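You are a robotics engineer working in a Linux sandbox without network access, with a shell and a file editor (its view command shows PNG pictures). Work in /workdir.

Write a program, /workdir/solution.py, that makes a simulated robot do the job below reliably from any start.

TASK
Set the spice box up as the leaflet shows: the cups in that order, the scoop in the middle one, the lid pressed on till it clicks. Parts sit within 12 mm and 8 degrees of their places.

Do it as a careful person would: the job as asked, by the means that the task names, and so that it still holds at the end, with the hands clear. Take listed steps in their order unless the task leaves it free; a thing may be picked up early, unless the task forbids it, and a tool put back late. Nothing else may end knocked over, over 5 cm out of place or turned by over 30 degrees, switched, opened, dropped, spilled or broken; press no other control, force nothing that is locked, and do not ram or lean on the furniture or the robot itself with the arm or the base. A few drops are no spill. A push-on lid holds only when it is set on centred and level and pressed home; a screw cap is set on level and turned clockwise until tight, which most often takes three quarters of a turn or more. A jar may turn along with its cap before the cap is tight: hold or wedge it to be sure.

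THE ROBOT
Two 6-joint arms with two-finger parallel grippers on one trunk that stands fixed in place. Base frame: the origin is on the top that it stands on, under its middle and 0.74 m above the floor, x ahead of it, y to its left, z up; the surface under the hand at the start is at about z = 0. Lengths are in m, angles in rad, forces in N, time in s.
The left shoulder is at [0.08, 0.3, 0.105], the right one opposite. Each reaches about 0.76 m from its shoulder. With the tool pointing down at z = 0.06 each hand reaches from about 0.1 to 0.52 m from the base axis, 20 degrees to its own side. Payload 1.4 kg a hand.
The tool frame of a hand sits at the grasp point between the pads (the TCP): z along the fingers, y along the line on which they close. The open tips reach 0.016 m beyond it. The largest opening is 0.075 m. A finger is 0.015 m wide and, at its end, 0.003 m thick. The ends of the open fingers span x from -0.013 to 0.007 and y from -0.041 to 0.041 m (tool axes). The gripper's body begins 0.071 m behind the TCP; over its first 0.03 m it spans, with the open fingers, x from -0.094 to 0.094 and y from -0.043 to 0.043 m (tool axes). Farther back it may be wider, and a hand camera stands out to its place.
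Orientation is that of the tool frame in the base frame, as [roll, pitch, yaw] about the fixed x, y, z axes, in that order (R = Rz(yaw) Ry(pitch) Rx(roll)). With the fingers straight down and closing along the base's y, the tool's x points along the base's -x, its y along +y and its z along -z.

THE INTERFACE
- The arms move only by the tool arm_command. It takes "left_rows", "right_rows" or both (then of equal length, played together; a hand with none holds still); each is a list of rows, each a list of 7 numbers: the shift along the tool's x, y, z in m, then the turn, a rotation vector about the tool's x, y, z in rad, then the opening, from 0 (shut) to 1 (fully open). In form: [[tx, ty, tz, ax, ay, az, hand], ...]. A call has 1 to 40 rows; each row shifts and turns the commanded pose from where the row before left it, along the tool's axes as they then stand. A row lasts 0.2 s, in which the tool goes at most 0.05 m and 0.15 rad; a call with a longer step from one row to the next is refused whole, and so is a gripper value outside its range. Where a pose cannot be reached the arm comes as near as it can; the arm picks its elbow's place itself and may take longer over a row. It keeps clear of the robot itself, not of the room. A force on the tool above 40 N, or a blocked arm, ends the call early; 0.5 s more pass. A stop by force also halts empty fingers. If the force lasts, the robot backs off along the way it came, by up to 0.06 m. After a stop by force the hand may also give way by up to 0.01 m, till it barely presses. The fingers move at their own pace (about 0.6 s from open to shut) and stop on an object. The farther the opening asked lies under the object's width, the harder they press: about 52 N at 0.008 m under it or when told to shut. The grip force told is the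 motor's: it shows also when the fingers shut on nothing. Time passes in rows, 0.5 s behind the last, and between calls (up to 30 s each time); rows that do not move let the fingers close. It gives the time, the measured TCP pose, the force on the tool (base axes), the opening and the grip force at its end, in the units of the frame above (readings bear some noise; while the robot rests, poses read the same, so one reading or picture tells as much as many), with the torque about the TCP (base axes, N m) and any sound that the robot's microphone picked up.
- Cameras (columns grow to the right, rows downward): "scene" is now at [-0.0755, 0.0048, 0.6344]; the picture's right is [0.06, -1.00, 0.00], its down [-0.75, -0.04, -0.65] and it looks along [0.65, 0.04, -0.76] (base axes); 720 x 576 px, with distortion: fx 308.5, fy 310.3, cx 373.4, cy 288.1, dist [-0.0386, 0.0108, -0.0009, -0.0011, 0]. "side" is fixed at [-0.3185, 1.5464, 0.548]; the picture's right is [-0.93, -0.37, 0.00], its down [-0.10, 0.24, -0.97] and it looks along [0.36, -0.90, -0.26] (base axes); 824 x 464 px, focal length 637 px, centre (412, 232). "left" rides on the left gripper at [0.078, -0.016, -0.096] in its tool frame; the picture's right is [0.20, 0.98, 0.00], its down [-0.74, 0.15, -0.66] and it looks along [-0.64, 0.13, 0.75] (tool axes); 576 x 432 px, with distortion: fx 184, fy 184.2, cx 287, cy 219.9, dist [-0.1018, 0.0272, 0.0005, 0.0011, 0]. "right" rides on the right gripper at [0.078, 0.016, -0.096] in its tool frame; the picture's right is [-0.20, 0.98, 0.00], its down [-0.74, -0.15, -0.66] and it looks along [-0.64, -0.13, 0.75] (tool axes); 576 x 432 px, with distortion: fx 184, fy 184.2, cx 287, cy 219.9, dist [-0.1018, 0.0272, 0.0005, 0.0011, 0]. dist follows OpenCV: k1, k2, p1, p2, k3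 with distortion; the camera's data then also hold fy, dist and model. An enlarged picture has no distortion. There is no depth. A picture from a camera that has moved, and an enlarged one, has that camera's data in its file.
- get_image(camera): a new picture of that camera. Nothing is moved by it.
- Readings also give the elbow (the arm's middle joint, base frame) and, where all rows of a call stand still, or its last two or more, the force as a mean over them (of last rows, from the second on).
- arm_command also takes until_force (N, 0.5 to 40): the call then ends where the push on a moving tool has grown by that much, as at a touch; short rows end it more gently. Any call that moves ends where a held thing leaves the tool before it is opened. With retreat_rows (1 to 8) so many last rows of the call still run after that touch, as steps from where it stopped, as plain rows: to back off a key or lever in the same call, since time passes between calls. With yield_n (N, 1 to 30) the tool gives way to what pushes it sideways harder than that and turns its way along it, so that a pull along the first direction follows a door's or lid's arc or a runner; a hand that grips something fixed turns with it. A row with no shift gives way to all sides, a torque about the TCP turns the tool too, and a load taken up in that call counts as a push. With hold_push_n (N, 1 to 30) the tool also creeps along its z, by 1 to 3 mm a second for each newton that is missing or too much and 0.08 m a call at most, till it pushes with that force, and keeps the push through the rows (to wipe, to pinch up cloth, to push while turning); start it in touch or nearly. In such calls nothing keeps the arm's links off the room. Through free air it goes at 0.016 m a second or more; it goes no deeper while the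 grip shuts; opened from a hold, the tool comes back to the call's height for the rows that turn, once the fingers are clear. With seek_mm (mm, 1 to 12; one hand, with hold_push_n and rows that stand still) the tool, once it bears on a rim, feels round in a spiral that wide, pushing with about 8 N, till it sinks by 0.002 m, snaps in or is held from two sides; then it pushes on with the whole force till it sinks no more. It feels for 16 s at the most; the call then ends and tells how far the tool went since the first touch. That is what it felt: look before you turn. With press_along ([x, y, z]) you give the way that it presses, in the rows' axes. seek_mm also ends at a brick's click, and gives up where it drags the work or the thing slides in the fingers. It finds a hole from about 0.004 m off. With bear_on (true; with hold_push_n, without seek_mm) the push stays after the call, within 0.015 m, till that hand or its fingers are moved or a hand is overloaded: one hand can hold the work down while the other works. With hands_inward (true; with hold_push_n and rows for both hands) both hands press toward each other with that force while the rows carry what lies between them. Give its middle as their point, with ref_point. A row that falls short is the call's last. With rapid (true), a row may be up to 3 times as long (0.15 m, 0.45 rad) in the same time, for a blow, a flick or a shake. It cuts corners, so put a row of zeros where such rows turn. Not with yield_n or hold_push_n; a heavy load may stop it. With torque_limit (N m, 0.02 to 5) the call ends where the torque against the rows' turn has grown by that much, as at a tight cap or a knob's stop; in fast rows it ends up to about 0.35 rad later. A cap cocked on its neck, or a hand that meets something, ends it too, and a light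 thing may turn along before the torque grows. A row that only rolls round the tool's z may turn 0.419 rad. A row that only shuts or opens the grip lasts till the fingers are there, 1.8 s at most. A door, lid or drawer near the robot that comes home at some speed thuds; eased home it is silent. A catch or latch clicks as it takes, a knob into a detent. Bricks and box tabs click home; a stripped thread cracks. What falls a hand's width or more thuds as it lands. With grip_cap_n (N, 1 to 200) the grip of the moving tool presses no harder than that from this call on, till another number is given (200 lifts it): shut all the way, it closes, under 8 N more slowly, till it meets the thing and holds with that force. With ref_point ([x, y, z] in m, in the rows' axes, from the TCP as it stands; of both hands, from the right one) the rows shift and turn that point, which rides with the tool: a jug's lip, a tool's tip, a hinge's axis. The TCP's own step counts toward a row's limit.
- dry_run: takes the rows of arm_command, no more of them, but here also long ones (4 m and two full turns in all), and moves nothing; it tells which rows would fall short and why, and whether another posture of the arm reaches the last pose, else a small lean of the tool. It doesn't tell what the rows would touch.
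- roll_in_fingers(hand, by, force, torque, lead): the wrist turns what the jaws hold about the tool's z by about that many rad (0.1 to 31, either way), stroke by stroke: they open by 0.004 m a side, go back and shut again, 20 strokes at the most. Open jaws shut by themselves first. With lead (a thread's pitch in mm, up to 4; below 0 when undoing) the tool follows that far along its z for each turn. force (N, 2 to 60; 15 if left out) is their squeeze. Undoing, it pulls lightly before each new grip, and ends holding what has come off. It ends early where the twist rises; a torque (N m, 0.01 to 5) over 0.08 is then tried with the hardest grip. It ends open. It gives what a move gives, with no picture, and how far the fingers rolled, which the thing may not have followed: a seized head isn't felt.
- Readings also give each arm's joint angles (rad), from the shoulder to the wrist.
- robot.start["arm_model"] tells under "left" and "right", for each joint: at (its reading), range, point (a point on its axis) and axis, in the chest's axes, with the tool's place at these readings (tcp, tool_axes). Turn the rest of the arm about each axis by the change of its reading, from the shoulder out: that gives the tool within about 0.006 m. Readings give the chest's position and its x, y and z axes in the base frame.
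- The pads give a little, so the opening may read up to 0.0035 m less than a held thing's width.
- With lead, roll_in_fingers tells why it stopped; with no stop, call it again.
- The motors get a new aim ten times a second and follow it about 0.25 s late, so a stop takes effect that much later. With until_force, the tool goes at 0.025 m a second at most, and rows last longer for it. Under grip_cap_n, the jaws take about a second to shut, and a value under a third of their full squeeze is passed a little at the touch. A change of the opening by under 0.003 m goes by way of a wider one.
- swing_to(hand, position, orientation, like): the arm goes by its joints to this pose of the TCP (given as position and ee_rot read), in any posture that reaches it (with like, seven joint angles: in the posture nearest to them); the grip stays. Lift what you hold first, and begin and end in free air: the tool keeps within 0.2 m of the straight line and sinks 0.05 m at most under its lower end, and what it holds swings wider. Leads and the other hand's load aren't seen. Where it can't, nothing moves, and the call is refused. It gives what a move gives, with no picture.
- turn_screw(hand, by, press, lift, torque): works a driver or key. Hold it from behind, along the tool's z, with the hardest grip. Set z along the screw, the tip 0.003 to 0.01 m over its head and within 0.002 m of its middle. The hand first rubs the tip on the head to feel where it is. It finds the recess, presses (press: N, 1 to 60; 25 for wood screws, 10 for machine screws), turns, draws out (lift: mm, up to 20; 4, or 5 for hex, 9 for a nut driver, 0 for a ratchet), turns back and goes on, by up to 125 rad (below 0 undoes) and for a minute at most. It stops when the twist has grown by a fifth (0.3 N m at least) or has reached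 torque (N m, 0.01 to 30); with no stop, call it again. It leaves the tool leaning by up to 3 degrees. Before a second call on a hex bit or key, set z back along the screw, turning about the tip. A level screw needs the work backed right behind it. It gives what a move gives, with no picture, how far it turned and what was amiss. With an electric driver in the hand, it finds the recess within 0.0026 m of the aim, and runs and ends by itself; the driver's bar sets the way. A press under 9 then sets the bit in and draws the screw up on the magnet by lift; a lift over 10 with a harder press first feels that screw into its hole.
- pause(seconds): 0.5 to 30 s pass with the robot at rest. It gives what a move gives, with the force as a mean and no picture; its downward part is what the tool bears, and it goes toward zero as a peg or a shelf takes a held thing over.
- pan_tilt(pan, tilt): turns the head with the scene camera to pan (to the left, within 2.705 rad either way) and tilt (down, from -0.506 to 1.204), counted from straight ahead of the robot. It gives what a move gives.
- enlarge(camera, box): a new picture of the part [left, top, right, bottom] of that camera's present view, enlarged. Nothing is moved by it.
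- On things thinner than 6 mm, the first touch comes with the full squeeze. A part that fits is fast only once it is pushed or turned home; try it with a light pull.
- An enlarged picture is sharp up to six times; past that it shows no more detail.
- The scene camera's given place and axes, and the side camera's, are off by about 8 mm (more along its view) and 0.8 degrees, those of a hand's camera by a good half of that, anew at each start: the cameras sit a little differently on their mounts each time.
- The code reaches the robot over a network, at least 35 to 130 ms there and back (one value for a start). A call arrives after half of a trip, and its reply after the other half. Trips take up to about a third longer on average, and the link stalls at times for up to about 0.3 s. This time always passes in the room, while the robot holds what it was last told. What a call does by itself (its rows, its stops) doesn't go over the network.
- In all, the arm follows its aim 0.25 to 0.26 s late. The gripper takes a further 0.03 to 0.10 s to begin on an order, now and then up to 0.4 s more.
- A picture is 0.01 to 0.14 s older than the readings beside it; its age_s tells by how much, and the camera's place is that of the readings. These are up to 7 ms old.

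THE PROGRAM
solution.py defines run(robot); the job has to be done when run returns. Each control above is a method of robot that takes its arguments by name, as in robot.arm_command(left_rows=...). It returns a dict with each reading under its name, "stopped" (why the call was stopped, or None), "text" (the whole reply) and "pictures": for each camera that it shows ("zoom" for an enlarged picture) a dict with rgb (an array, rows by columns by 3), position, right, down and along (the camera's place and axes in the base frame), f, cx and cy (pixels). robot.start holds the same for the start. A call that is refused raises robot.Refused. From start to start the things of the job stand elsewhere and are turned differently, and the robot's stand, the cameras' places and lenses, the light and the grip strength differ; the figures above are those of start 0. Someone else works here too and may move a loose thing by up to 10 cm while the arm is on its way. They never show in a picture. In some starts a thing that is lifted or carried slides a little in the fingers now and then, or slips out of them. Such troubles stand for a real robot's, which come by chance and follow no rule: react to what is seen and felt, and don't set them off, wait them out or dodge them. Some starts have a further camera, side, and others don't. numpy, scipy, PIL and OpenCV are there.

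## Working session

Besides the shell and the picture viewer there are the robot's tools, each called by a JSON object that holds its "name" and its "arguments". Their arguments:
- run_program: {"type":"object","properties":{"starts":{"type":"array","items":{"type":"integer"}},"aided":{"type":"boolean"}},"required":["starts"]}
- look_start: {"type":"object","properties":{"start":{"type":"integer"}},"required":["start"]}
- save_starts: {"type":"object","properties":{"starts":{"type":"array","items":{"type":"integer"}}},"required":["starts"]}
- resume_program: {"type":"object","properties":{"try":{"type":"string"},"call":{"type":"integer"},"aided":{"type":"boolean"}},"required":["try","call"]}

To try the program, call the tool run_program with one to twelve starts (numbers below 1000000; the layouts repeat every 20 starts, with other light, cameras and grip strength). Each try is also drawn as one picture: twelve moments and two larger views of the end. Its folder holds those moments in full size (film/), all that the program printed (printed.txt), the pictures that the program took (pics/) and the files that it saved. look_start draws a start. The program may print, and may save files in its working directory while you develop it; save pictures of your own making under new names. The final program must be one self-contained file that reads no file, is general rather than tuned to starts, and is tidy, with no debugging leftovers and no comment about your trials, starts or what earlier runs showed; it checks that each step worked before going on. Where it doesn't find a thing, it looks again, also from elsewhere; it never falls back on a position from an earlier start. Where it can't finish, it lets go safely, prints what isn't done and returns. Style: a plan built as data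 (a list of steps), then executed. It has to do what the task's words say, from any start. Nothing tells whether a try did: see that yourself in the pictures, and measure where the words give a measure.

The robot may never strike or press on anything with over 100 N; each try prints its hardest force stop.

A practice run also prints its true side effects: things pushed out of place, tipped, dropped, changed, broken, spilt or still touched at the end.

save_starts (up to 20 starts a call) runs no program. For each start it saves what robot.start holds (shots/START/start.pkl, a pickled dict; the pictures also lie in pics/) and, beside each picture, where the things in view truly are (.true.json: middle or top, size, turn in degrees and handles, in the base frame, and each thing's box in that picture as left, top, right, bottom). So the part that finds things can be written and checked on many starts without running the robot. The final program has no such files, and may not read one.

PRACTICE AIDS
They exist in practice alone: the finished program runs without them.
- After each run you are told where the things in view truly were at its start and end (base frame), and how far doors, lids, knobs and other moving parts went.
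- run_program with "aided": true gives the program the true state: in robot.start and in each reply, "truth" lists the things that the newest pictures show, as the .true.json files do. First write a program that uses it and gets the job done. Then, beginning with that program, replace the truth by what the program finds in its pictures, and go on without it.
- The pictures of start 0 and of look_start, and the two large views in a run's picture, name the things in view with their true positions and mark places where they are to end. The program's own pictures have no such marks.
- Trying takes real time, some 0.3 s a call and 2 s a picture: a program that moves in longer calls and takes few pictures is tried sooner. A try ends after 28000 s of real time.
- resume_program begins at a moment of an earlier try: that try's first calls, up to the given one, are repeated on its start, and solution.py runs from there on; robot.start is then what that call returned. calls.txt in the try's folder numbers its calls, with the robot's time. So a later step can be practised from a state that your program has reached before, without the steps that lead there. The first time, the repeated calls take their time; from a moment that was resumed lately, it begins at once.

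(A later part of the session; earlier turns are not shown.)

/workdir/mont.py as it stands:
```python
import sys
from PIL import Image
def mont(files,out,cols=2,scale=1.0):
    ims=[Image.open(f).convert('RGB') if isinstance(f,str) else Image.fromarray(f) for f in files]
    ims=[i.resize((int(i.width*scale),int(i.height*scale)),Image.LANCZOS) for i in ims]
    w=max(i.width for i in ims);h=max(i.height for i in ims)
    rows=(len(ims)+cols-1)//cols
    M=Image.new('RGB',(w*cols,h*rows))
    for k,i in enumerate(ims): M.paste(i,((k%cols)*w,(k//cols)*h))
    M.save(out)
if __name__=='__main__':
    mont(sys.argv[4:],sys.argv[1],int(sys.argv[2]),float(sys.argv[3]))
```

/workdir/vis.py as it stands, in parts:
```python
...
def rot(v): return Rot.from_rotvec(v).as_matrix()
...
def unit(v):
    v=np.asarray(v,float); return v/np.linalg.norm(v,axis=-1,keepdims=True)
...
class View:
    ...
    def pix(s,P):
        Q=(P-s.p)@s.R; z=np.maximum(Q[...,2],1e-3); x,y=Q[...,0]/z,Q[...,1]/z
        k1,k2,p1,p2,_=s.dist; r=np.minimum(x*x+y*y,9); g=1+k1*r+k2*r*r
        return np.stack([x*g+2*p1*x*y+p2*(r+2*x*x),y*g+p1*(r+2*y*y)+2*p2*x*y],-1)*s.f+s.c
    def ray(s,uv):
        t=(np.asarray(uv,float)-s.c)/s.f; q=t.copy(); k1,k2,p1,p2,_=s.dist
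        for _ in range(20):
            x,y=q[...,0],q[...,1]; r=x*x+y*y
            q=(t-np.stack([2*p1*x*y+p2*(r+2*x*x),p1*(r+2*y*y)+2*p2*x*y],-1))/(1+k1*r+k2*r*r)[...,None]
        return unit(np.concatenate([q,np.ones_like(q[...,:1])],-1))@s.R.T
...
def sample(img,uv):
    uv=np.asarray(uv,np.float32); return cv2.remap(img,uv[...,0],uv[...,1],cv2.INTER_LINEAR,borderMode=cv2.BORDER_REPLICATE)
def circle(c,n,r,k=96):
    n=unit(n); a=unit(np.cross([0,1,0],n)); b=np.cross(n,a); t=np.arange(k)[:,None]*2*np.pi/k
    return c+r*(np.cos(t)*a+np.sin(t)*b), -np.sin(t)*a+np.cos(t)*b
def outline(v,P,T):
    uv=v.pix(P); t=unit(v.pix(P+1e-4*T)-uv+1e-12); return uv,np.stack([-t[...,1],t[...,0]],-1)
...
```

```bash
cd /workdir; d=runs/006_start5; grep -E "^(shut|lifted|left grip 0)|stopped" $d/printed.txt | cut -c1-180; python3 -c "
import pickle,numpy as np
from mont import mont
L=pickle.load(open('$d/log.pkl','rb'))
mont([L[i]['pic']['rgb'] for i in (0,2,4,6)],'pics/a.png',2)
mont([L[i]['pic']['rgb'] for i in (8,9,13,33)],'pics/b.png',2)
"
```

```text
left grip 0.5 0.0382 0.1 [0.399  0.2977 0.1208] None
left grip 0 0.0 44.6 [0.399  0.2977 0.1208] None
left grip 0 0.055 10.1 [0.2943 0.2014 0.0456] None
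shut tool [1.2977 1.7539 4.0898] [-1.2  2.8] 0.6979166666666666 [0.291, 0.208, 0.026] 0
lifted tool [1.5343 1.4742 3.9231] [-0.9  2.7] 0.7083333333333334 [0.29, 0.208, 0.055] 0
left grip 0 0.0549 15.8 [0.2933 0.2012 0.0419] None
shut tool [1.0802 1.7031 0.7947] [-0.9  2.9] 0.71875 [0.29, 0.208, 0.025] 0
lifted tool [1.1254 1.848  0.5159] [-0.6  2.7] 0.7291666666666666 [0.29, 0.209, 0.053] 0
left grip 0 0.0542 15.9 [0.295  0.198  0.0361] None
shut tool [ 1.7232  2.0558 -5.0444] [-1.   2.9] 0.71875 [0.29, 0.206, 0.025] 0
lifted tool [ 1.6419  2.0896 -5.0451] [-0.9  2.9] 0.78125 [0.289, 0.206, 0.055] 0
left grip 0 0.0547 36.0 [0.293  0.1992 0.046 ] None
shut tool [1.5276 2.0028 5.0686] [-1.1  3. ] 0.71875 [0.29, 0.206, 0.025] 0
lifted tool [1.459  1.6261 5.179 ] [-0.8  2.9] 0.7604166666666666 [0.288, 0.207, 0.053] 0
left grip 0 0.0555 9.9 [0.2919 0.1991 0.0481] None
shut tool [1.3038 1.7797 6.6688] [-1.4  2.9] 0.7395833333333334 [0.289, 0.206, 0.025] 0
left go [0.2915 0.2    0.0802] err [ 0.5086 -0.3244 -1.0789] [-0.4 -0.   0.2] [-0.4, -0.6, 0.0] 0.037 stopped in row 4 (left hand): the held thing left the tool; the commanded pose
lifted tool [ 5.4356  0.6785 36.585 ] [-1.2  2.6] 0.6666666666666666 [0.29, 0.204, 0.025] 0
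```

View /workdir/pics/a.png

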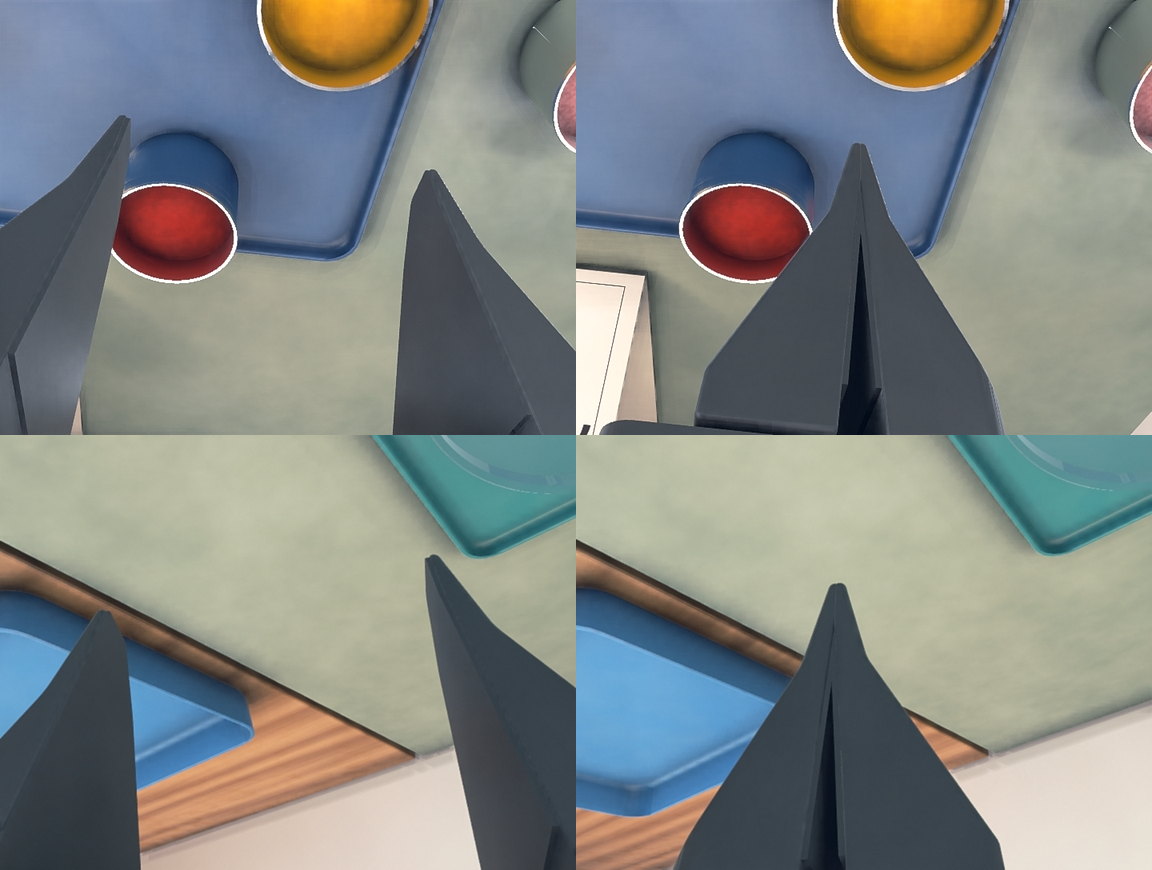

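View /workdir/pics/b.png

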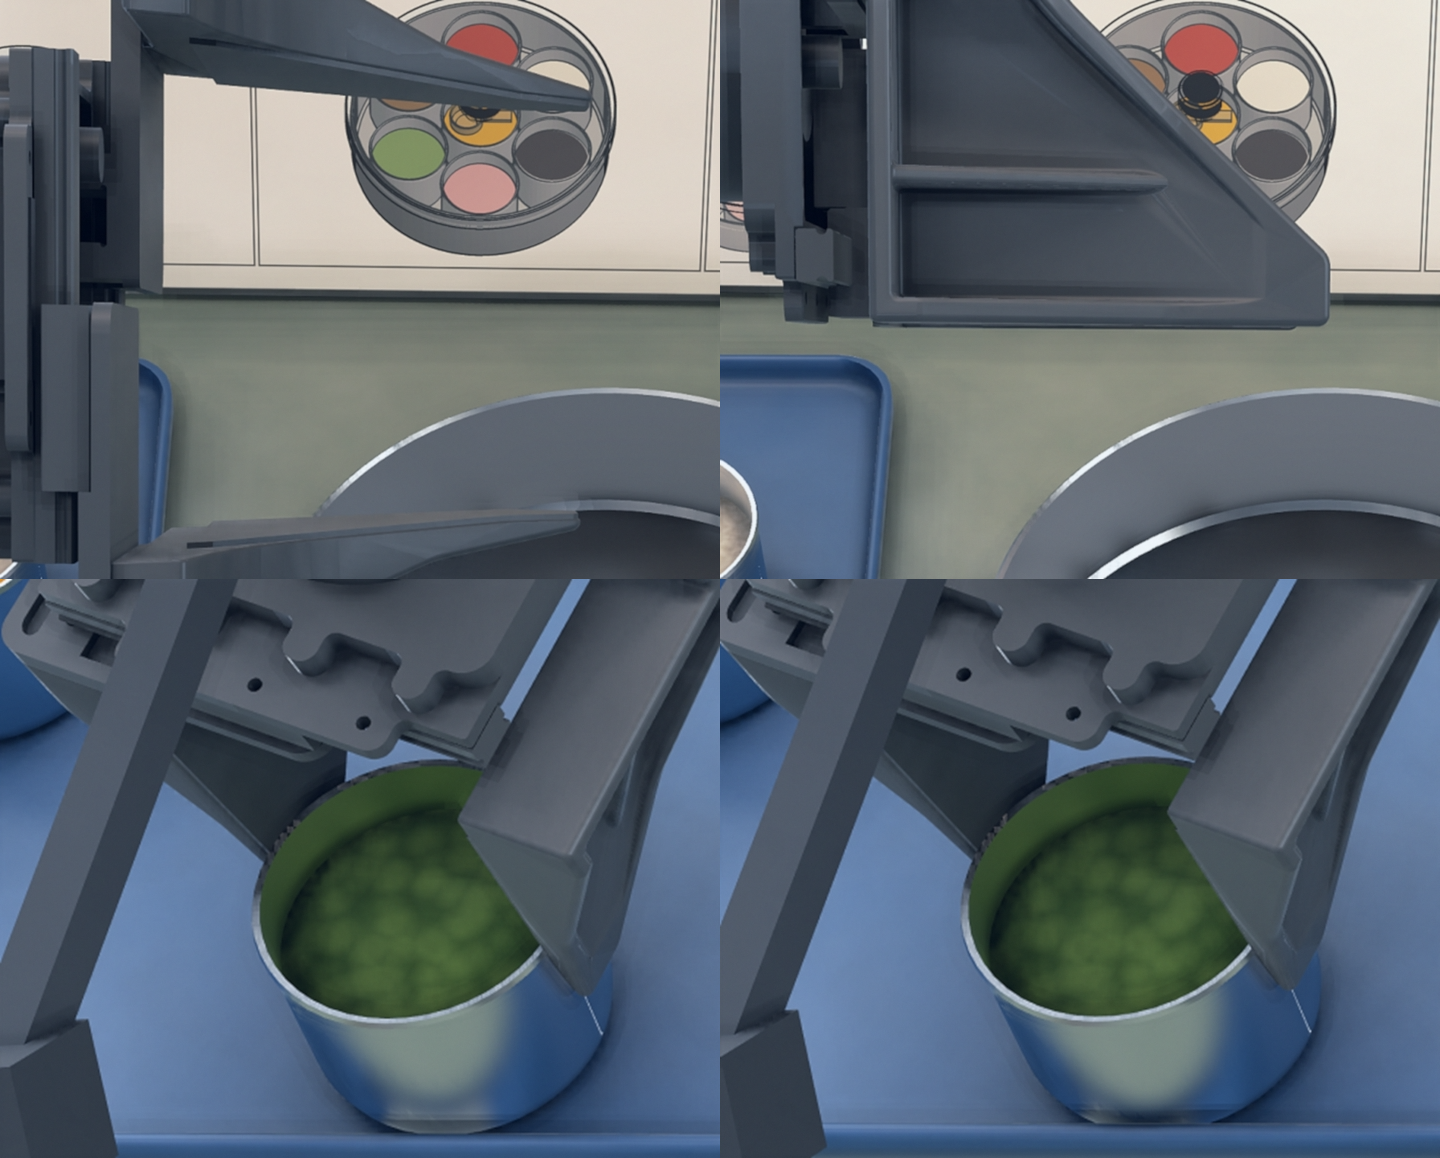

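```bash
cd /workdir
cat > t2.py <<'EOF'
import pickle
from vis import *
from scipy.optimize import least_squares
L=pickle.load(open('runs/006_start5/log.pkl','rb'))
def toolview(e,h):
    v=View(e['pic']); p=np.array(e['read'][h+'_position']); R=Rot.from_euler('xyz',e['read'][h+'_ee_rot']).as_matrix()
    v.p=R.T@(v.p-p); v.R=R.T@v.R; return v
def tri(obs):
    A=np.zeros((3,3));b=np.zeros(3)
    for v,uv,sh in obs:
        d=v.ray(np.array(uv,float)); M=np.eye(3)-np.outer(d,d); A+=M; b+=M@(v.p-[0,sh,0])
    return np.linalg.solve(A,b)*1000
o,c=toolview(L[0],'left'),toolview(L[2],'left'); print(o.p,o.R,L[0]['read']['left_grip_width'],o.f,o.c)
w=.0375
print('tip-',tri([(o,(123,115),-w),(c,(856-576,143),0)]),'tip+',tri([(o,(433,170),w),(c,(863-576,143),0)]))
print('kink-',tri([(o,(67,180),-w),(c,(833-576,212),0)]),'kink+',tri([(o,(483,246),w),(c,(890-576,219),0)]))
o,c=toolview(L[4],'right'),toolview(L[6],'right'); print(o.p,o.R)
print('tip-',tri([(o,(101,611-435),-w),(c,(836-576,584-435),0)]),'tip+',tri([(o,(434,555-435),w),(c,(843-576,584-435),0)]))
print('kink-',tri([(o,(49,686-435),-w),(c,(804-576,660-435),0)]),'kink+',tri([(o,(497,627-435),w),(c,(868-576,657-435),0)]))
for s in range(8):
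    st=pickle.load(open(f'shots/{s}/start.pkl','rb'))
    for h in ('left','right'):
        v=toolview(dict(pic=st['pictures'][h],read=st),h); print(s,h,v.p,v.R[:,2],v.f,v.c,v.size,v.pix(np.array([[.007,-.0385,.016],[.007,.0385,.016]])).ravel().round())
EOF
python3 t2.py
```

```text
[ 0.0779 -0.0153 -0.0961] [[ 0.2043 -0.7386 -0.6424]
 [ 0.9789  0.1538  0.1346]
 [-0.0006 -0.6563  0.7545]] 0.0753 [566.6 566.6] [278.  225.1]
tip- [ 4.3814  0.6441 20.7075] tip+ [ 4.9476  2.2214 20.0619]
kink- [ 5.2457 -4.3755 -7.5325] kink+ [ 5.2124  7.5454 -7.0725]
[ 0.0778  0.0163 -0.0967] [[-0.2028 -0.7391 -0.6424]
 [ 0.9792 -0.1535 -0.1325]
 [-0.0007 -0.6559  0.7548]]
tip- [11.1197 -1.1077  8.2387] tip+ [ 7.463  -0.3878 13.2121]
kink- [  9.8336  -7.2077 -14.1067] kink+ [  8.253    5.0752 -14.9915]
0 left [ 0.0774 -0.0164 -0.096 ] [-0.644   0.133   0.7534] [184.  184.2] [286.5 219.4] [576 432] [235. 183. 339. 202.]
0 right [ 0.0784  0.0156 -0.0969] [-0.644  -0.1314  0.7537] [184.  184.2] [286.5 219.4] [576 432] [235. 202. 339. 184.]
1 left [ 0.0786 -0.015  -0.0957] [-0.6429  0.1334  0.7543] [184.  184.2] [286.5 219.4] [576 432] [233. 185. 337. 203.]
1 right [ 0.0777  0.0165 -0.0969] [-0.6415 -0.1324  0.7556] [184.  184.2] [286.5 219.4] [576 432] [234. 202. 338. 184.]
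2 left [ 0.0769 -0.0161 -0.0961] [-0.6438  0.134   0.7534] [184.  184.2] [286.5 219.4] [576 432] [234. 183. 339. 201.]
2 right [ 0.078   0.016  -0.0963] [-0.6437 -0.1339  0.7535] [184.  184.2] [286.5 219.4] [576 432] [235. 202. 339. 184.]
3 left [ 0.077  -0.0157 -0.096 ] [-0.6435  0.1332  0.7538] [184.  184.2] [286.5 219.4] [576 432] [234. 183. 338. 201.]
3 right [ 0.0779  0.0157 -0.0962] [-0.6427 -0.1327  0.7546] [184.  184.2] [286.5 219.4] [576 432] [235. 202. 339. 184.]
4 left [ 0.0794 -0.0164 -0.0959] [-0.6414  0.1316  0.7558] [184.  184.2] [286.5 219.4] [576 432] [235. 187. 338. 205.]
4 right [ 0.0784  0.0166 -0.0965] [-0.6412 -0.1339  0.7556] [184.  184.2] [286.5 219.4] [576 432] [235. 203. 338. 185.]
5 left [ 0.0779 -0.0152 -0.0962] [-0.6425  0.1335  0.7545] [184.  184.2] [286.5 219.4] [576 432] [233. 184. 337. 202.]
5 right [ 0.0774  0.0163 -0.0966] [-0.643  -0.1327  0.7543] [184.  184.2] [286.5 219.4] [576 432] [234. 201. 338. 183.]
6 left [ 0.0773 -0.0151 -0.0959] [-0.6438  0.1332  0.7535] [184.  184.2] [286.5 219.4] [576 432] [233. 183. 338. 201.]
6 right [ 0.0774  0.0161 -0.0965] [-0.6433 -0.1339  0.7538] [184.  184.2] [286.5 219.4] [576 432] [235. 201. 339. 183.]
7 left [ 0.0774 -0.0168 -0.0961] [-0.6421  0.1322  0.7551] [184.  184.2] [286.5 219.4] [576 432] [236. 184. 340. 202.]
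7 right [ 0.0787  0.016  -0.0964] [-0.6434 -0.1347  0.7536] [184.  184.2] [286.5 219.4] [576 432] [236. 203. 339. 185.]
```

```bash
cd /workdir; cat > t3.py <<'EOF'
import pickle
from vis import *
from mont import mont
from scipy.optimize import least_squares
L=pickle.load(open('runs/006_start5/log.pkl','rb'))
def toolview(e,h):
    v=View(e['pic']); p=np.array(e['read'][h+'_position']); R=Rot.from_euler('xyz',e['read'][h+'_ee_rot']).as_matrix()
    v.p=R.T@(v.p-p); v.R=R.T@v.R; return v
def fingers(gap,sh,inner):
    t0,t1,zk,t2,xf,xs,ys=sh
    segs=[([7,t0,14.5],[7,t1,zk],12),([7,t1,zk-1],[7,t2,-35],10),([7,0.2,16],[7,1.0,16],4)]
    if inner: segs.append(([xs,ys,-14],[xf,0,14],14))
    P=[];T=[];
    for s in (-1,1):
        for k,(a,b,n) in enumerate(segs):
            a=np.array(a,float);b=np.array(b,float)
            pts=a+(b-a)*np.linspace(0.05,0.95,n)[:,None]; t=np.tile(unit(b-a),(n,1))
            P.append((pts*1e-3+[0,gap/2,0])*[1,s,1]); T.append(t*[1,s,1]*s)
    return np.vstack(P),np.vstack(T)
def step(img,uv,n,reach):
    o=np.arange(-reach-2,reach+2.1,0.5); pr=sample(img,uv[:,None]+o[None,:,None]*n[:,None])
    resp=(pr[:,4:]-pr[:,:-4]); o=o[2:-2]
    j=np.argmax(resp[:,1:-1],1)+1;i=np.arange(len(j)); a,b,c=resp[i,j-1],resp[i,j],resp[i,j+1]
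    return o[j]+.5*np.clip((a-c)/(2*np.minimum(a-2*b+c,-1e-6)),-.5,.5),b
data=[]
for h,i,j,off in (('left',0,2,[-2.3,1.4,4.4]),('right',4,6,[2.3,-.7,-5.3])):
    o,c=toolview(L[i],h),toolview(L[j],h)
    D=cv2.GaussianBlur(np.linalg.norm(o.img-c.img,axis=2),(0,0),0.8)
    data.append((o,D,L[i]['read'][h+'_grip_width'],L[j]['read'][h+'_grip_width']))
def model(x,k):
    o,D,g1,g0=data[k]; sh=x[:7]; y=x[7+6*k:13+6*k]
    a,b=fingers(g1,sh,1),fingers(g0,sh,0); P=np.vstack([a[0],b[0]]);T=np.vstack([a[1],b[1]]); R=rot(np.radians(y[3:]))
    return P@R.T+y[:3]*1e-3,T@R.T
x=np.array([1.9,6,-10.5,17,-6,-34,1, -2.3,1.4,4.4,0,0,0, 2.3,-.7,-5.3,0,0,0],float)
for reach in (15,8,4,3,3):
    tg=[]
    for k in range(2):
        uv,n=outline(data[k][0],*model(x,k)); off,s=step(data[k][1],uv,n,reach); tg.append((uv+off[:,None]*n,n,np.clip(s/20,0,1)))
    def res(x):
        r=[((data[k][0].pix(model(x,k)[0])-tg[k][0])*tg[k][1]).sum(1)*tg[k][2]/0.5 for k in range(2)]
        return np.r_[r[0],r[1],x[10:13]/.3,x[16:19]/.3]
    s=least_squares(res,x,loss='soft_l1'); x=s.x; print(reach,x.round(2),np.median(np.abs(s.fun))*.5)
ims=[]
for k in range(2):
    im=cv2.cvtColor(np.clip(data[k][1]*1.5,0,255).astype(np.uint8),cv2.COLOR_GRAY2RGB)
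    for u in data[k][0].pix(model(x,k)[0]): cv2.circle(im,tuple(u.round().astype(int)),1,(255,0,0),-1)
    ims.append(im)
mont(ims,'pics/a.png',2,1.3)
EOF
python3 t3.py
```

```text
15 [  1.89   6.02  -9.76  15.91 -11.17 -30.08  -0.39  -2.59   1.43   5.01  -0.22  -0.47  -0.28   2.31  -1.89  -4.75  -0.08  -0.88   0.7 ] 0.24461364540280167
8 [  1.88   5.94  -9.5   15.84 -10.51 -30.38  -0.42  -2.6    1.43   5.07  -0.15  -0.6   -0.23   2.26  -1.92  -4.42   0.    -0.92   0.65] 0.24824954835918828
4 [  1.89   5.91  -9.3   15.97 -10.84 -30.07  -0.49  -2.69   1.45   5.19  -0.32  -0.55  -0.34   2.29  -1.91  -4.57  -0.03  -0.73   0.66] 0.2167507762929845
3 [  1.89   5.9   -9.17  16.07 -10.92 -30.11  -0.47  -2.71   1.44   5.19  -0.35  -0.45  -0.38   2.3   -1.9   -4.62  -0.02  -0.61   0.67] 0.2158956476889835
3 [  1.89   5.9   -9.2   16.07 -10.95 -30.12  -0.47  -2.71   1.44   5.21  -0.36  -0.47  -0.39   2.3   -1.9   -4.62  -0.01  -0.62   0.67] 0.23644279381426586
```

View /workdir/pics/a.png

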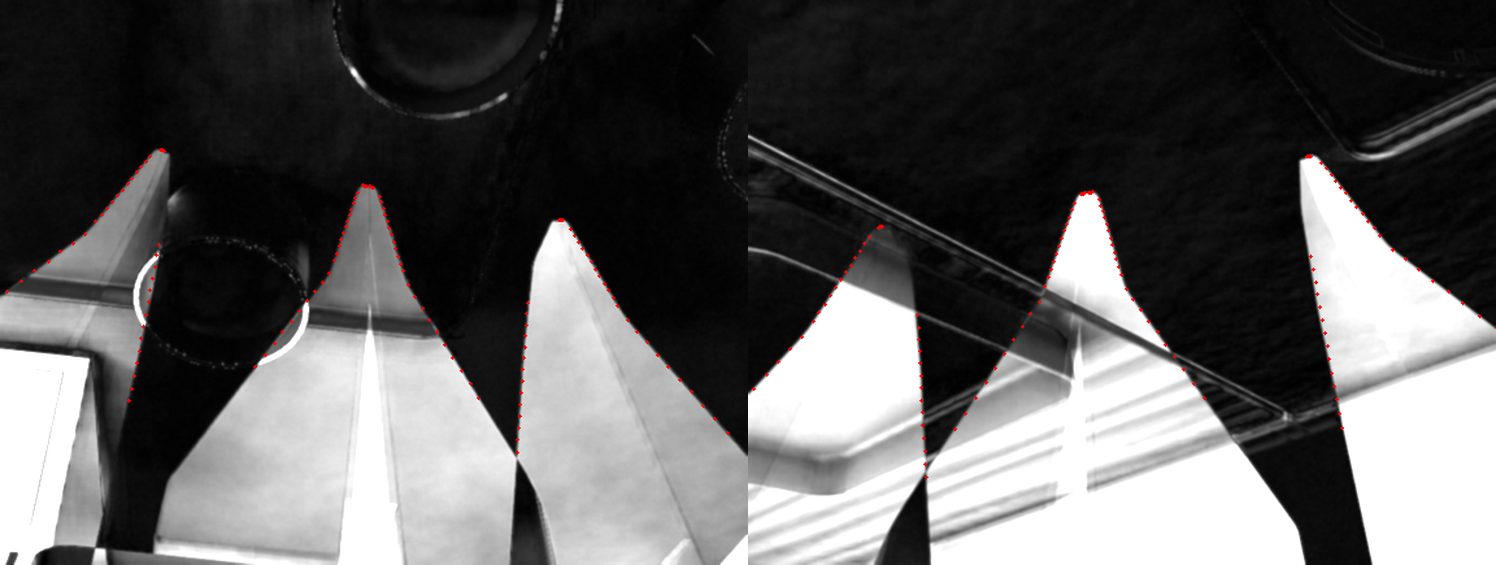

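```bash
cd /workdir; mkdir -p src; cat > src/a_head.py <<'EOF'
"""Sets up the spice box as its leaflet shows: seven cups, the scoop, the lid.

The head camera finds the things.  Every grip and every placing is then steered
with the hand's camera, which measures the rims of cups and tin against the
fingertips, so that the errors of the arm's own readings drop out.
"""
import itertools

import cv2
import numpy as np
from scipy.optimize import linear_sum_assignment
from scipy.spatial.transform import Rotation

UP = np.array([0.0, 0.0, 1.0])
FINGERS_DOWN = np.diag([-1.0, 1.0, -1.0])


class Trouble(Exception):
    """A step did not work out."""


# ---------------------------------------------------------------- geometry

def turn(vector):
    return cv2.Rodrigues(np.asarray(vector, float))[0]


def turn_vector(matrix):
    return Rotation.from_matrix(matrix).as_rotvec()


def unit(vector):
    vector = np.asarray(vector, float)
    return vector / np.maximum(np.linalg.norm(vector, axis=-1, keepdims=True), 1e-12)


def length(vector):
    return float(np.linalg.norm(vector))


def wrap(angle):
    return (angle + np.pi) % (2 * np.pi) - np.pi


def heading(angle):
    return np.array([np.cos(angle), np.sin(angle), 0.0])


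def bearing(vector):
    return float(np.arctan2(vector[1], vector[0]))


def at_height(point, z):
    return np.array([point[0], point[1], z])


def proper(matrix):
    u, _, vt = np.linalg.svd(matrix)
    return u @ vt


def align(a, b):
    """The least turn that takes direction a to direction b."""
    a, b = unit(a), unit(b)
    axis = np.cross(a, b)
    return turn(unit(axis) * np.arctan2(length(axis), a @ b))


def attitude(yaw, tilt, lean=0.0):
    """Tool axes: facing along yaw, the fingers tilted ahead about the line on which they close."""
    return turn([0, 0, yaw]) @ turn([0, -tilt, 0]) @ turn([lean, 0, 0]) @ FINGERS_DOWN


def attitude_angles(axes):
    yaw, pitch, lean = Rotation.from_matrix(axes @ FINGERS_DOWN).as_euler("ZYX")
    return yaw, -pitch, lean


def circle(centre, normal, radius, count=96):
    """Points of a circle and its tangents there."""
    a = unit(np.cross([0, 1, 0], normal))
    b = np.cross(unit(normal), a)
    t = np.arange(count)[:, None] * 2 * np.pi / count
    return centre + radius * (np.cos(t) * a + np.sin(t) * b), np.cos(t) * b - np.sin(t) * a

EOF
cat > src/b_view.py <<'EOF'

# ---------------------------------------------------------------- pictures

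class View:
    """A picture with its camera's model; place and axes may be given in any frame."""

    def __init__(self, picture, place=None, axes=None):
        self.image = np.asarray(picture["rgb"], np.float32)
        self.size = np.array(self.image.shape[1::-1])
        self.focal = np.array([picture["f"], picture.get("fy", picture["f"])], float)
        self.middle = np.array([picture["cx"], picture["cy"]], float) - 0.5
        self.bend = np.array(picture.get("dist", np.zeros(5)), float)
        self.place = np.array(picture["position"], float) if place is None else place
        given = np.column_stack([picture["right"], picture["down"], picture["along"]])
        self.axes = proper(given) if axes is None else axes
        self.whiteness = self.image.min(axis=2)

    def _distortion(self, q):
        k1, k2, p1, p2, _ = self.bend
        x, y = q[..., 0], q[..., 1]
        r = np.minimum(x * x + y * y, 9.0)
        shift = np.stack([2 * p1 * x * y + p2 * (r + 2 * x * x), p1 * (r + 2 * y * y) + 2 * p2 * x * y], -1)
        return (1 + k1 * r + k2 * r * r)[..., None], shift

    def pixel(self, points):
        local = (points - self.place) @ self.axes
        q = local[..., :2] / np.maximum(local[..., 2:], 1e-3)
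        gain, shift = self._distortion(q)
        return (q * gain + shift) * self.focal + self.middle

    def ray(self, pixels):
        q = seen = (np.asarray(pixels, float) - self.middle) / self.focal
        for _ in range(15):
            gain, shift = self._distortion(q)
            q = (seen - shift) / gain
        return unit(np.concatenate([q, np.ones_like(q[..., :1])], -1)) @ self.axes.T

    def on_level(self, pixels, z):
        rays = self.ray(pixels)
        return self.place + rays * (z - self.place[2]) / rays[..., 2:]

    def shows(self, pixels, margin=2):
        return np.all((pixels >= margin) & (pixels <= self.size - 1 - margin), -1)

    def scale(self, point):
        """Pixels to the metre at a point."""
        across = unit(np.cross(point - self.place, self.axes[:, 1]))
        return 1e3 * length(self.pixel(point + 1e-3 * across) - self.pixel(point))

    def outline(self, points, tangents):
        """Pixels of a curve and the picture's normals to it."""
        pixels = self.pixel(points)
        t = unit(self.pixel(points + 1e-4 * tangents) - pixels)
        return pixels, np.stack([-t[..., 1], t[..., 0]], -1)


def sample(image, pixels):
    pixels = np.asarray(pixels, np.float32)
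    if pixels.ndim == 2:
        return sample(image, pixels[None])[0]
    return cv2.remap(image, pixels[..., 0], pixels[..., 1], cv2.INTER_LINEAR, borderMode=cv2.BORDER_REPLICATE)


def blur(image, sigma):
    return cv2.GaussianBlur(image, (0, 0), max(sigma, 0.5))


class Ridges:
    """Responds to thin bright lines, as metal rims show."""

    def __init__(self, view, width):
        self.width = width
        self.image = blur(view.whiteness, 0.25 * width)

    def __call__(self, pixels, normals, slack=1.0):
        side = slack * self.width * normals
        beside = np.maximum(sample(self.image, pixels + side), sample(self.image, pixels - side))
        return sample(self.image, pixels) - beside


class Steps:
    """Responds to edges at which a one-channel image rises along the normal."""

    def __init__(self, image, width):
        self.width = width
        self.image = blur(image, 0.3 * width)

    def __call__(self, pixels, normals, slack=1.0):
        side = 0.5 * slack * self.width * normals
        return sample(self.image, pixels + side) - sample(self.image, pixels - side)


def best_shift(detector, pixels, normals, reach):
    """The shift within reach (pixels) that lays a curve best on the detector's marks, and its score."""
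    pace = max(1.0, 0.6 * detector.width, reach / 40)
    ticks = np.arange(-int(reach / pace), int(reach / pace) + 1) * pace
    shifts = np.stack(np.meshgrid(ticks, ticks), -1).reshape(-1, 1, 2)
    scores = np.clip(detector(shifts + pixels, normals, 1.4), 0, 20).mean(1)
    return shifts[np.argmax(scores), 0], scores.max()


def nearest_marks(detector, pixels, normals, reach):
    """For each point of a curve: how far along the normal the best mark lies, and its strength."""
    pace = max(0.25, detector.width / 8)
    ticks = np.arange(-int(reach / pace) - 1, int(reach / pace) + 2) * pace
    response = detector(pixels[:, None] + ticks[:, None] * normals[:, None], normals[:, None])
    best = np.argmax((response * (1 - 0.4 * (ticks / reach) ** 2))[:, 1:-1], 1) + 1
    rows = np.arange(len(best))
    a, b, c = (response[rows, best + k] for k in (-1, 0, 1))
    return ticks[best] + pace * np.clip((a - c) / (2 * np.minimum(a - 2 * b + c, -1e-6)), -0.5, 0.5), b


def fit_curve(view, detector, model, guess, spread, prior=None, reaches=(3, 2, 1, 1)):
    """Fits model(x) -> (points, tangents) to a picture.  Gives x and which points were seen."""
    x, spread = np.array(guess, float), np.array(spread, float)
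    prior = x.copy() if prior is None else np.array(prior, float)
    for reach in np.multiply(reaches, detector.width):
        pixels, normals = view.outline(*model(x))
        offsets, strength = nearest_marks(detector, pixels, normals, reach)
        marks = pixels + offsets[:, None] * normals
        trust = np.clip((strength - 4) / 20, 0, 1) * view.shows(marks)
        for stage in range(6):
            pixels = view.pixel(model(x)[0])
            miss = ((marks - pixels) * normals).sum(1)
            slopes = np.stack([((view.pixel(model(x + 1e-3 * d)[0]) - pixels) * normals).sum(1) * 1e3
                               for d in np.diag(spread)], 1)
            cut = max(reach * (0.8 - 0.1 * stage), 0.4 * detector.width)
            weights = trust * np.maximum(1 - (miss / cut) ** 2, 0) ** 2 * 4 / cut ** 2
            normal = slopes.T @ (slopes * weights[:, None]) + np.eye(len(x))
            x = x + spread * np.linalg.solve(normal, slopes.T @ (weights * miss) - (x - prior) / spread)
    return x, (trust > 0.2) & (np.abs(miss) < 0.4 * detector.width)


class Ring:
    """A rim as measured: its centre, its normal and the share of it that was seen."""

    def __init__(self, centre, normal=UP, seen=0.0):
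        self.centre, self.normal, self.seen = np.array(centre, float), unit(normal), seen


def find_ring(view, guess, radius, search=0.02, slant=0.08, depth=0.12, detector=None):
    """Looks for a rim within search (m) of the guess, slant (rad) of its normal and depth (a share) of its distance."""
    scale = view.scale(guess.centre)
    detector = detector or Ridges(view, max(1.8, 0.0016 * scale))
    frame, sight = align(UP, guess.normal), guess.centre - view.place
    slants = (-slant, 0, slant) if slant > 0.04 else (0,)
    depths = 1 + np.linspace(-depth, depth, 2 * int(round(depth / 0.05)) + 1) if depth > 0.025 else (1,)
    trials = []
    for far, a, b in itertools.product(depths, slants, slants):
        centre = view.place + far * sight
        curve = view.outline(*circle(centre, frame @ [a, b, 1], radius, 48))
        shift, score = best_shift(detector, *curve, search * scale)
        trials.append((score, np.r_[view.place + view.ray(view.pixel(centre) + shift) * far * length(sight), a, b]))
    rings = []
    for _, start in sorted(trials, key=lambda t: -t[0])[:3]:
        x, seen = fit_curve(view, detector, lambda x: circle(x[:3], frame @ [x[3], x[4], 1], radius),
                            start, [0.02] * 3 + [slant] * 2, prior=np.r_[start[:3], 0, 0])
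        rings.append(Ring(x[:3], frame @ [x[3], x[4], 1], seen.mean()))
    return max(rings, key=lambda ring: ring.seen)

EOF
cat > src/c_arm.py <<'EOF'

# ---------------------------------------------------------------- the arms

class Chain:
    """The kinematics of one arm."""
    JOINTS = [0, 1, 3, 4, 5, 6]

    def __init__(self, model, chest):
        self.home = np.array(model["at"])[self.JOINTS]
        self.limits = np.array(model["range"])[self.JOINTS] + [0.025, -0.025]
        self.limits[2, 0] = 0.45
        self.points = np.array(model["point"])[self.JOINTS] + chest
        self.spins = unit(np.array(model["axis"])[self.JOINTS])
        self.tool = np.array(model["tcp"]) + chest, proper(np.array(model["tool_axes"]).T)
        self.foot = at_height(self.points[0], 0.0)

    def forward(self, joints):
        axes, shift = np.eye(3), np.zeros(3)
        spins, points = np.empty((6, 3)), np.empty((6, 3))
        for i in range(6):
            spins[i], points[i] = axes @ self.spins[i], axes @ self.points[i] + shift
            step = turn(spins[i] * (joints[i] - self.home[i]))
            axes, shift = step @ axes, step @ (shift - points[i]) + points[i]
        place = axes @ self.tool[0] + shift
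        return place, axes @ self.tool[1], np.vstack([np.cross(spins, place - points).T, spins.T])

    def nearest(self, place, axes):
        """The nearest pose that the arm reaches, and its joints; the attitude gives way before the place."""
        azimuth = bearing(place - self.foot)
        joints = self.home.copy()
        joints[0] = azimuth * self.spins[0, 2]
        joints[5] = wrap(attitude_angles(axes)[0] - azimuth) * self.spins[5, 2]
        joints = np.clip(joints, *self.limits.T)
        weights = np.array([1, 1, 1, 0.02, 0.02, 0.02])
        for _ in range(40):
            here, held, slopes = self.forward(joints)
            miss = np.r_[place - here, cv2.Rodrigues(axes @ held.T)[0].ravel()] * weights
            slopes = slopes * weights[:, None]
            for _ in range(3):
                step = np.linalg.solve(slopes.T @ slopes + 2e-6 * np.eye(6), slopes.T @ miss)
                stuck = np.abs(np.clip(joints + step, *self.limits.T) - joints) < 1e-9
                if not slopes[:, stuck].any():
                    break
                slopes[:, stuck] = 0
            if np.abs(step).max() < 2e-4:
                break
            joints = np.clip(joints + step * min(1, 0.4 / np.abs(step).max()), *self.limits.T)
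        return here, held, joints

    def shortfall(self, place, axes):
        """By how much (rad) the attitude must give way; a place out of reach counts as much more."""
        here, held, _ = self.nearest(place, axes)
        return length(turn_vector(held @ axes.T)) + 30 * length(here - place)


def finger_edges(gap):
    """The outer edges and tips of both fingers, on the camera's side, in tool axes."""
    lines = [([7, 1.9, 14.5], [7, 5.9, -9.2], 12), ([7, 5.9, -10.2], [7, 16.0, -35], 10), ([7, 0.2, 16], [7, 1.0, 16], 4)]
    points, tangents = [], []
    for side, (a, b, count) in itertools.product((-1, 1), lines):
        points.append((np.linspace(a, b, count) * 1e-3 + [0, gap / 2, 0]) * [1, side, 1])
        tangents.append(np.tile(unit(np.subtract(b, a)) * [side, 1, side], (count, 1)))
    return np.vstack(points), np.vstack(tangents)


class Arm:
    """One arm with its gripper and its camera.  Poses are in the frame of its readings."""
    FULL_GAP = 0.075

    def __init__(self, robot, side):
        self.robot, self.side, self.reading = robot, side, robot.start
        self.chain = Chain(robot.start["arm_model"][side], np.array(robot.start["chest position"]))
        self.aim = self.pose
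        self.opening = 1.0
        self.lens = robot.start["pictures"][side]
        seen = View(self.lens)
        self.eye = self.pose[1].T @ (seen.place - self.pose[0]), self.pose[1].T @ seen.axes

    @property
    def pose(self):
        angles = self.reading[self.side + "_ee_rot"]
        return np.array(self.reading[self.side + "_position"]), Rotation.from_euler("xyz", angles).as_matrix()

    @property
    def gap(self):
        return self.reading[self.side + "_grip_width"]

    @property
    def force(self):
        return np.array(self.reading.get(self.side + "_mean force", self.reading[self.side + "_ft_force"]))

    def rows(self, poses, start):
        rows = []
        for place, axes in poses:
            rows.append([*(start[1].T @ (place - start[0])), *turn_vector(start[1].T @ axes), self.opening])
            start = place, axes
        return [[float(value) for value in row] for row in rows]

    def command(self, rows, **options):
        self.reading = self.robot.arm_command(**{self.side + "_rows": rows}, **options)
        return self.reading["stopped"]

    def follow(self, poses, **options):
        """Moves through the poses, one to a row.  Gives the reason if it was stopped."""
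        stopped = None
        for first in range(0, len(poses), 40):
            batch = poses[first:first + 40]
            stopped = self.command(self.rows(batch, self.aim), **options)
            self.aim = batch[-1]
            if stopped or length(self.aim[0] - self.pose[0]) > 0.025:
                self.aim = self.pose
                break
        return stopped

    def spaced(self, poses, pace):
        """The same way from the present aim, in steps that a row can take."""
        steps, last = [], self.aim
        for place, axes in poses:
            swing = turn_vector(axes @ last[1].T)
            count = int(max(length(place - last[0]) / pace, length(swing) / 0.14)) + 1
            steps += [(last[0] + (place - last[0]) * k / count, turn(swing * k / count) @ last[1])
                      for k in range(1, count + 1)]
            last = place, axes
        return steps

    def straight(self, place, axes, pace=0.02, **options):
        return self.follow(self.spaced([self.chain.nearest(place, axes)[:2]], pace), **options)

    def shift(self, vector, pace=0.02, **options):
        return self.straight(self.aim[0] + vector, self.aim[1], pace, **options)

    def arc(self, start, end, pace=0.03):
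        """Poses from start to end that swing round the arm's foot and keep the hand's tilt steady."""
        def polar(place, axes):
            out = place - self.chain.foot
            yaw, tilt, lean = attitude_angles(axes)
            return np.array([bearing(out), length(out[:2]), out[2], wrap(yaw - bearing(out)), tilt, lean])
        a, b = polar(*start), polar(*end)
        change = b - a
        way = length([change[0] * max(a[1], b[1]), change[1], change[2]])
        count = int(max(way / pace, length([change[0] + change[3], change[4], change[5]]) / 0.12)) + 1
        return [(self.chain.foot + heading(azimuth) * radius + z * UP, attitude(azimuth + roll, tilt, lean))
                for azimuth, radius, z, roll, tilt, lean in np.linspace(a, b, count + 1)[1:]]

    def travel(self, place, axes, pace=0.03):
        poses = [self.chain.nearest(*pose)[:2] for pose in self.arc(self.aim, (place, axes), pace)]
        return self.follow(self.spaced(poses, 0.048))

    def settle(self, place, axes, within=0.001, tries=4):
        """Corrects the aim until the readings show the pose."""
        for _ in range(tries):
            miss, swing = place - self.pose[0], turn_vector(axes @ self.pose[1].T)
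            if length(miss) < within and length(swing) < 0.012:
                break
            gain = 0.7 if length(miss) < 0.006 else 0.9
            stopped = self.straight(self.aim[0] + gain * miss, turn(gain * swing) @ self.aim[1])
            if stopped:
                return stopped
        return None

    def set_gap(self, gap, **options):
        self.opening = float(np.clip(gap / self.FULL_GAP, 0, 1))
        self.command([[0, 0, 0, 0, 0, 0, self.opening]], **options)

    def look(self, box=None):
        """A picture from the hand, or an enlarged part of it, placed in the frame of the readings."""
        if box is None:
            picture = self.robot.get_image(camera=self.side)["pictures"][self.side]
        else:
            picture = self.robot.enlarge(camera=self.side, box=box)["pictures"]["zoom"]
        return self.placed(picture)

    def placed(self, picture):
        place, axes = self.pose
        return View(picture, place + axes @ self.eye[0], axes @ self.eye[1])

    def calibrate(self):
        """Finds where the camera sits against the fingers, from their outline open and shut."""
        views, edges = [], []
        box = box_around(self.placed(self.lens), self.pose[0] + finger_edges(self.FULL_GAP)[0] @ self.pose[1].T, 14)
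        for gap in (0.0, self.FULL_GAP):
            self.set_gap(gap)
            views.append(self.look(box))
            edges.append(finger_edges(self.gap))
        view = views[1]
        view.place, view.axes = self.eye
        detector = Steps(np.linalg.norm(view.image - views[0].image, axis=2), 3.0)
        points, tangents = (np.vstack(part) for part in zip(*edges))
        trials = []
        for far in np.arange(-0.015, 0.0151, 0.003):
            along = far * unit(-view.place)
            shift, score = best_shift(detector, *view.outline(points + along, tangents), 45)
            moved = view.place + view.ray(view.pixel(along) + shift) * length(along - view.place)
            trials.append((score, np.r_[moved, 0, 0, 0]))
        x, seen = fit_curve(view, detector, lambda x: (points @ turn(x[3:]).T + x[:3], tangents),
                            max(trials, key=lambda t: t[0])[1], [0.01] * 3 + [0.005] * 3)
        if seen.mean() > 0.6:
            self.eye = turn(-x[3:]) @ (self.eye[0] - x[:3]), turn(-x[3:]) @ self.eye[1]
        log("calibrate", self.side, x * 1000, seen.mean())
        return seen.mean() > 0.6


def box_around(view, points, margin):
    """A box in the picture, of the picture's own shape, that holds the points."""
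    pixels = view.pixel(points)
    low, high = pixels.min(0) - margin, pixels.max(0) + margin
    size = view.size * min(max((high - low) / view.size), 1.0)
    corner = np.clip((low + high - size) / 2, 0, view.size - size)
    return [int(value) for value in (*corner, *(corner + size))]

EOF
cat > src/dev.py <<'EOF'

import pickle as _pickle, time as _time
np.set_printoptions(precision=4, suppress=True, linewidth=200)
_LOG = []
_STATE = {"truth": {}, "n": 0, "t": 0}
def log(*a):
    print("[%d %.0fs]" % (_STATE["n"], _STATE["t"]), *[(np.round(x, 4) if isinstance(x, (np.ndarray, float)) else x) for x in a], flush=True)
class Spy:
    def __init__(s, robot):
        s.r = robot; s.start = robot.start; s.Refused = robot.Refused
        _STATE["truth"] = {t["name"]: t for t in robot.start.get("truth", [])}
        _LOG.append(("start", {}, s.slim(robot.start)))
    def slim(s, r):
        r = dict(r)
        r["pictures"] = {c: dict(p, rgb=None) for c, p in r.get("pictures", {}).items()}
        return r
    def __getattr__(s, name):
        def call(**kw):
            _STATE["n"] += 1
            r = getattr(s.r, name)(**kw)
            _STATE["t"] = r.get("t", _STATE["t"])
            for t in r.get("truth", []): _STATE["truth"][t["name"]] = t
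            _LOG.append((name, kw, s.slim(r)))
            if r.get("stopped"): log("STOPPED", r["stopped"])
            for k in r:
                if "sound" in k or "hear" in k: log("SOUND", k, r[k])
            return r
        return call
def truth(name):
    return _STATE["truth"].get(name)
def dev_save():
    _pickle.dump(_LOG, open("log.pkl", "wb"))
EOF
cat > src/x_collect.py <<'EOF'
def run(robot):
    robot = Spy(robot)
    try:
        arms = {s: Arm(robot, s) for s in ("left", "right")}
        for a in arms.values():
            a.calibrate()
        for a, sg in ((arms["left"], 1), (arms["right"], -1)):
            a.travel(a.chain.foot + [0.28, 0, 0.2], attitude(0, 0.35))
            az = sg * 1.9
            a.travel(a.chain.foot + heading(az) * 0.28 + [0, 0, 0.2], attitude(az, 0.35))
            log(a.pose[0], a.aim[0], a.reading[a.side + "_joint angles"])
        v = View(robot.get_image(camera="scene")["pictures"]["scene"])
        for u0 in (0, 216, 432):
            for v0 in (110, 290):
                robot.enlarge(camera="scene", box=[u0, v0, u0 + 288, v0 + 230])
        for name, r in (("round spice tin", 0.1), ("spice tin lid", 0.1), ("spice scoop", 0.035)):
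            c = np.array(truth(name)["centre"])
            robot.enlarge(camera="scene", box=box_around(v, circle(c, UP, r)[0], 6))
    finally:
        dev_save()
EOF
cat src/a_head.py src/b_view.py src/c_arm.py src/dev.py src/x_collect.py > solution.py; python3 -c "
import pickle,time
exec(open('solution.py').read())
s=pickle.load(open('shots/5/start.pkl','rb'))
for side in ('left','right'):
  C=Chain(s['arm_model'][side],np.array([0,0,.105])); print(C.spins[[0,5]])
  t=time.time()
  for r,z,y,tl in [(0.3,.1,0.3,0),(0.46,.1,0,0),(0.1,0.04,1.5,0),(0.55,.1,0,.3),(0.3,.2,0,0),(.3,.1,2.5,0)]:
    p=C.foot+[r,0,z]; h,H,q=C.nearest(p,attitude(y,tl)); print(h-p,np.degrees(attitude_angles(H)),q,C.shortfall(p,attitude(y,tl)))
  print((time.time()-t)/12)
"
```

```text
[[ 0.      0.     -1.    ]
 [-0.0048  0.0049  1.    ]]
[-0. -0. -0.] [17.1887  0.0004 -0.0001] [-0.0379  0.2712  1.6153  1.255   1.5708  0.262 ] 8.921185541648397e-06
[-0.0002 -0.     -0.0001] [ 0.0017  8.0302 -0.0003] [0.     0.922  0.5685 1.5109 1.5708 0.    ] 0.14638524510185344
[ 0.  0. -0.] [85.944   0.0012 -0.0003] [-0.4016 -0.6393  2.5956  1.1852  1.5708  1.0983] 3.0918485681131764e-05
[-0.0003  0.     -0.0001] [ 0.0016 27.0542 -0.0038] [ 0.      1.0062  0.45    1.2132  1.5707 -0.    ] 0.18076688447192413
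[-0.     -0.     -0.0002] [ 0.0007  8.0955 -0.0004] [ 0.      0.1918  1.2975  1.5109  1.5708 -0.    ] 0.14788188252045406
[-0.0001  0.0003  0.    ] [128.9369  -6.7426   4.5622] [-0.2099  0.0313  1.9204  1.2079  1.43    2.0345] 0.30146879737253285
0.0021921396255493164
[[ 0.      0.      1.    ]
 [-0.0042  0.0031 -1.    ]]
[-0. -0. -0.] [17.1888  0.0007 -0.0002] [ 0.038   0.2713  1.6151  1.255   1.5708 -0.262 ] 1.466766131405454e-05
[-0.0002 -0.     -0.0001] [ 0.0004  8.0428 -0.0006] [-0.      0.9223  0.5679  1.5109  1.5708 -0.0001] 0.14662771488163673
[-0.  0. -0.] [85.9442  0.002  -0.0003] [ 0.4027 -0.6395  2.5956  1.1852  1.5708 -1.0973] 6.510885980578367e-05
[-0.0003  0.     -0.0001] [-0.0104 27.0655  0.0058] [-0.0001  1.0062  0.45    1.2129  1.5708  0.0001] 0.18096876114179564
[-0.     -0.     -0.0002] [ 0.0003  8.098  -0.0014] [-0.      0.192   1.2972  1.5109  1.5708 -0.    ] 0.14791648711184116
[-0.0001  0.0003  0.    ] [128.9604  -6.7343   4.5545] [ 0.2104  0.0307  1.9211  1.2077  1.7114 -2.0345] 0.3009880830586578
0.0020929177602132163
```

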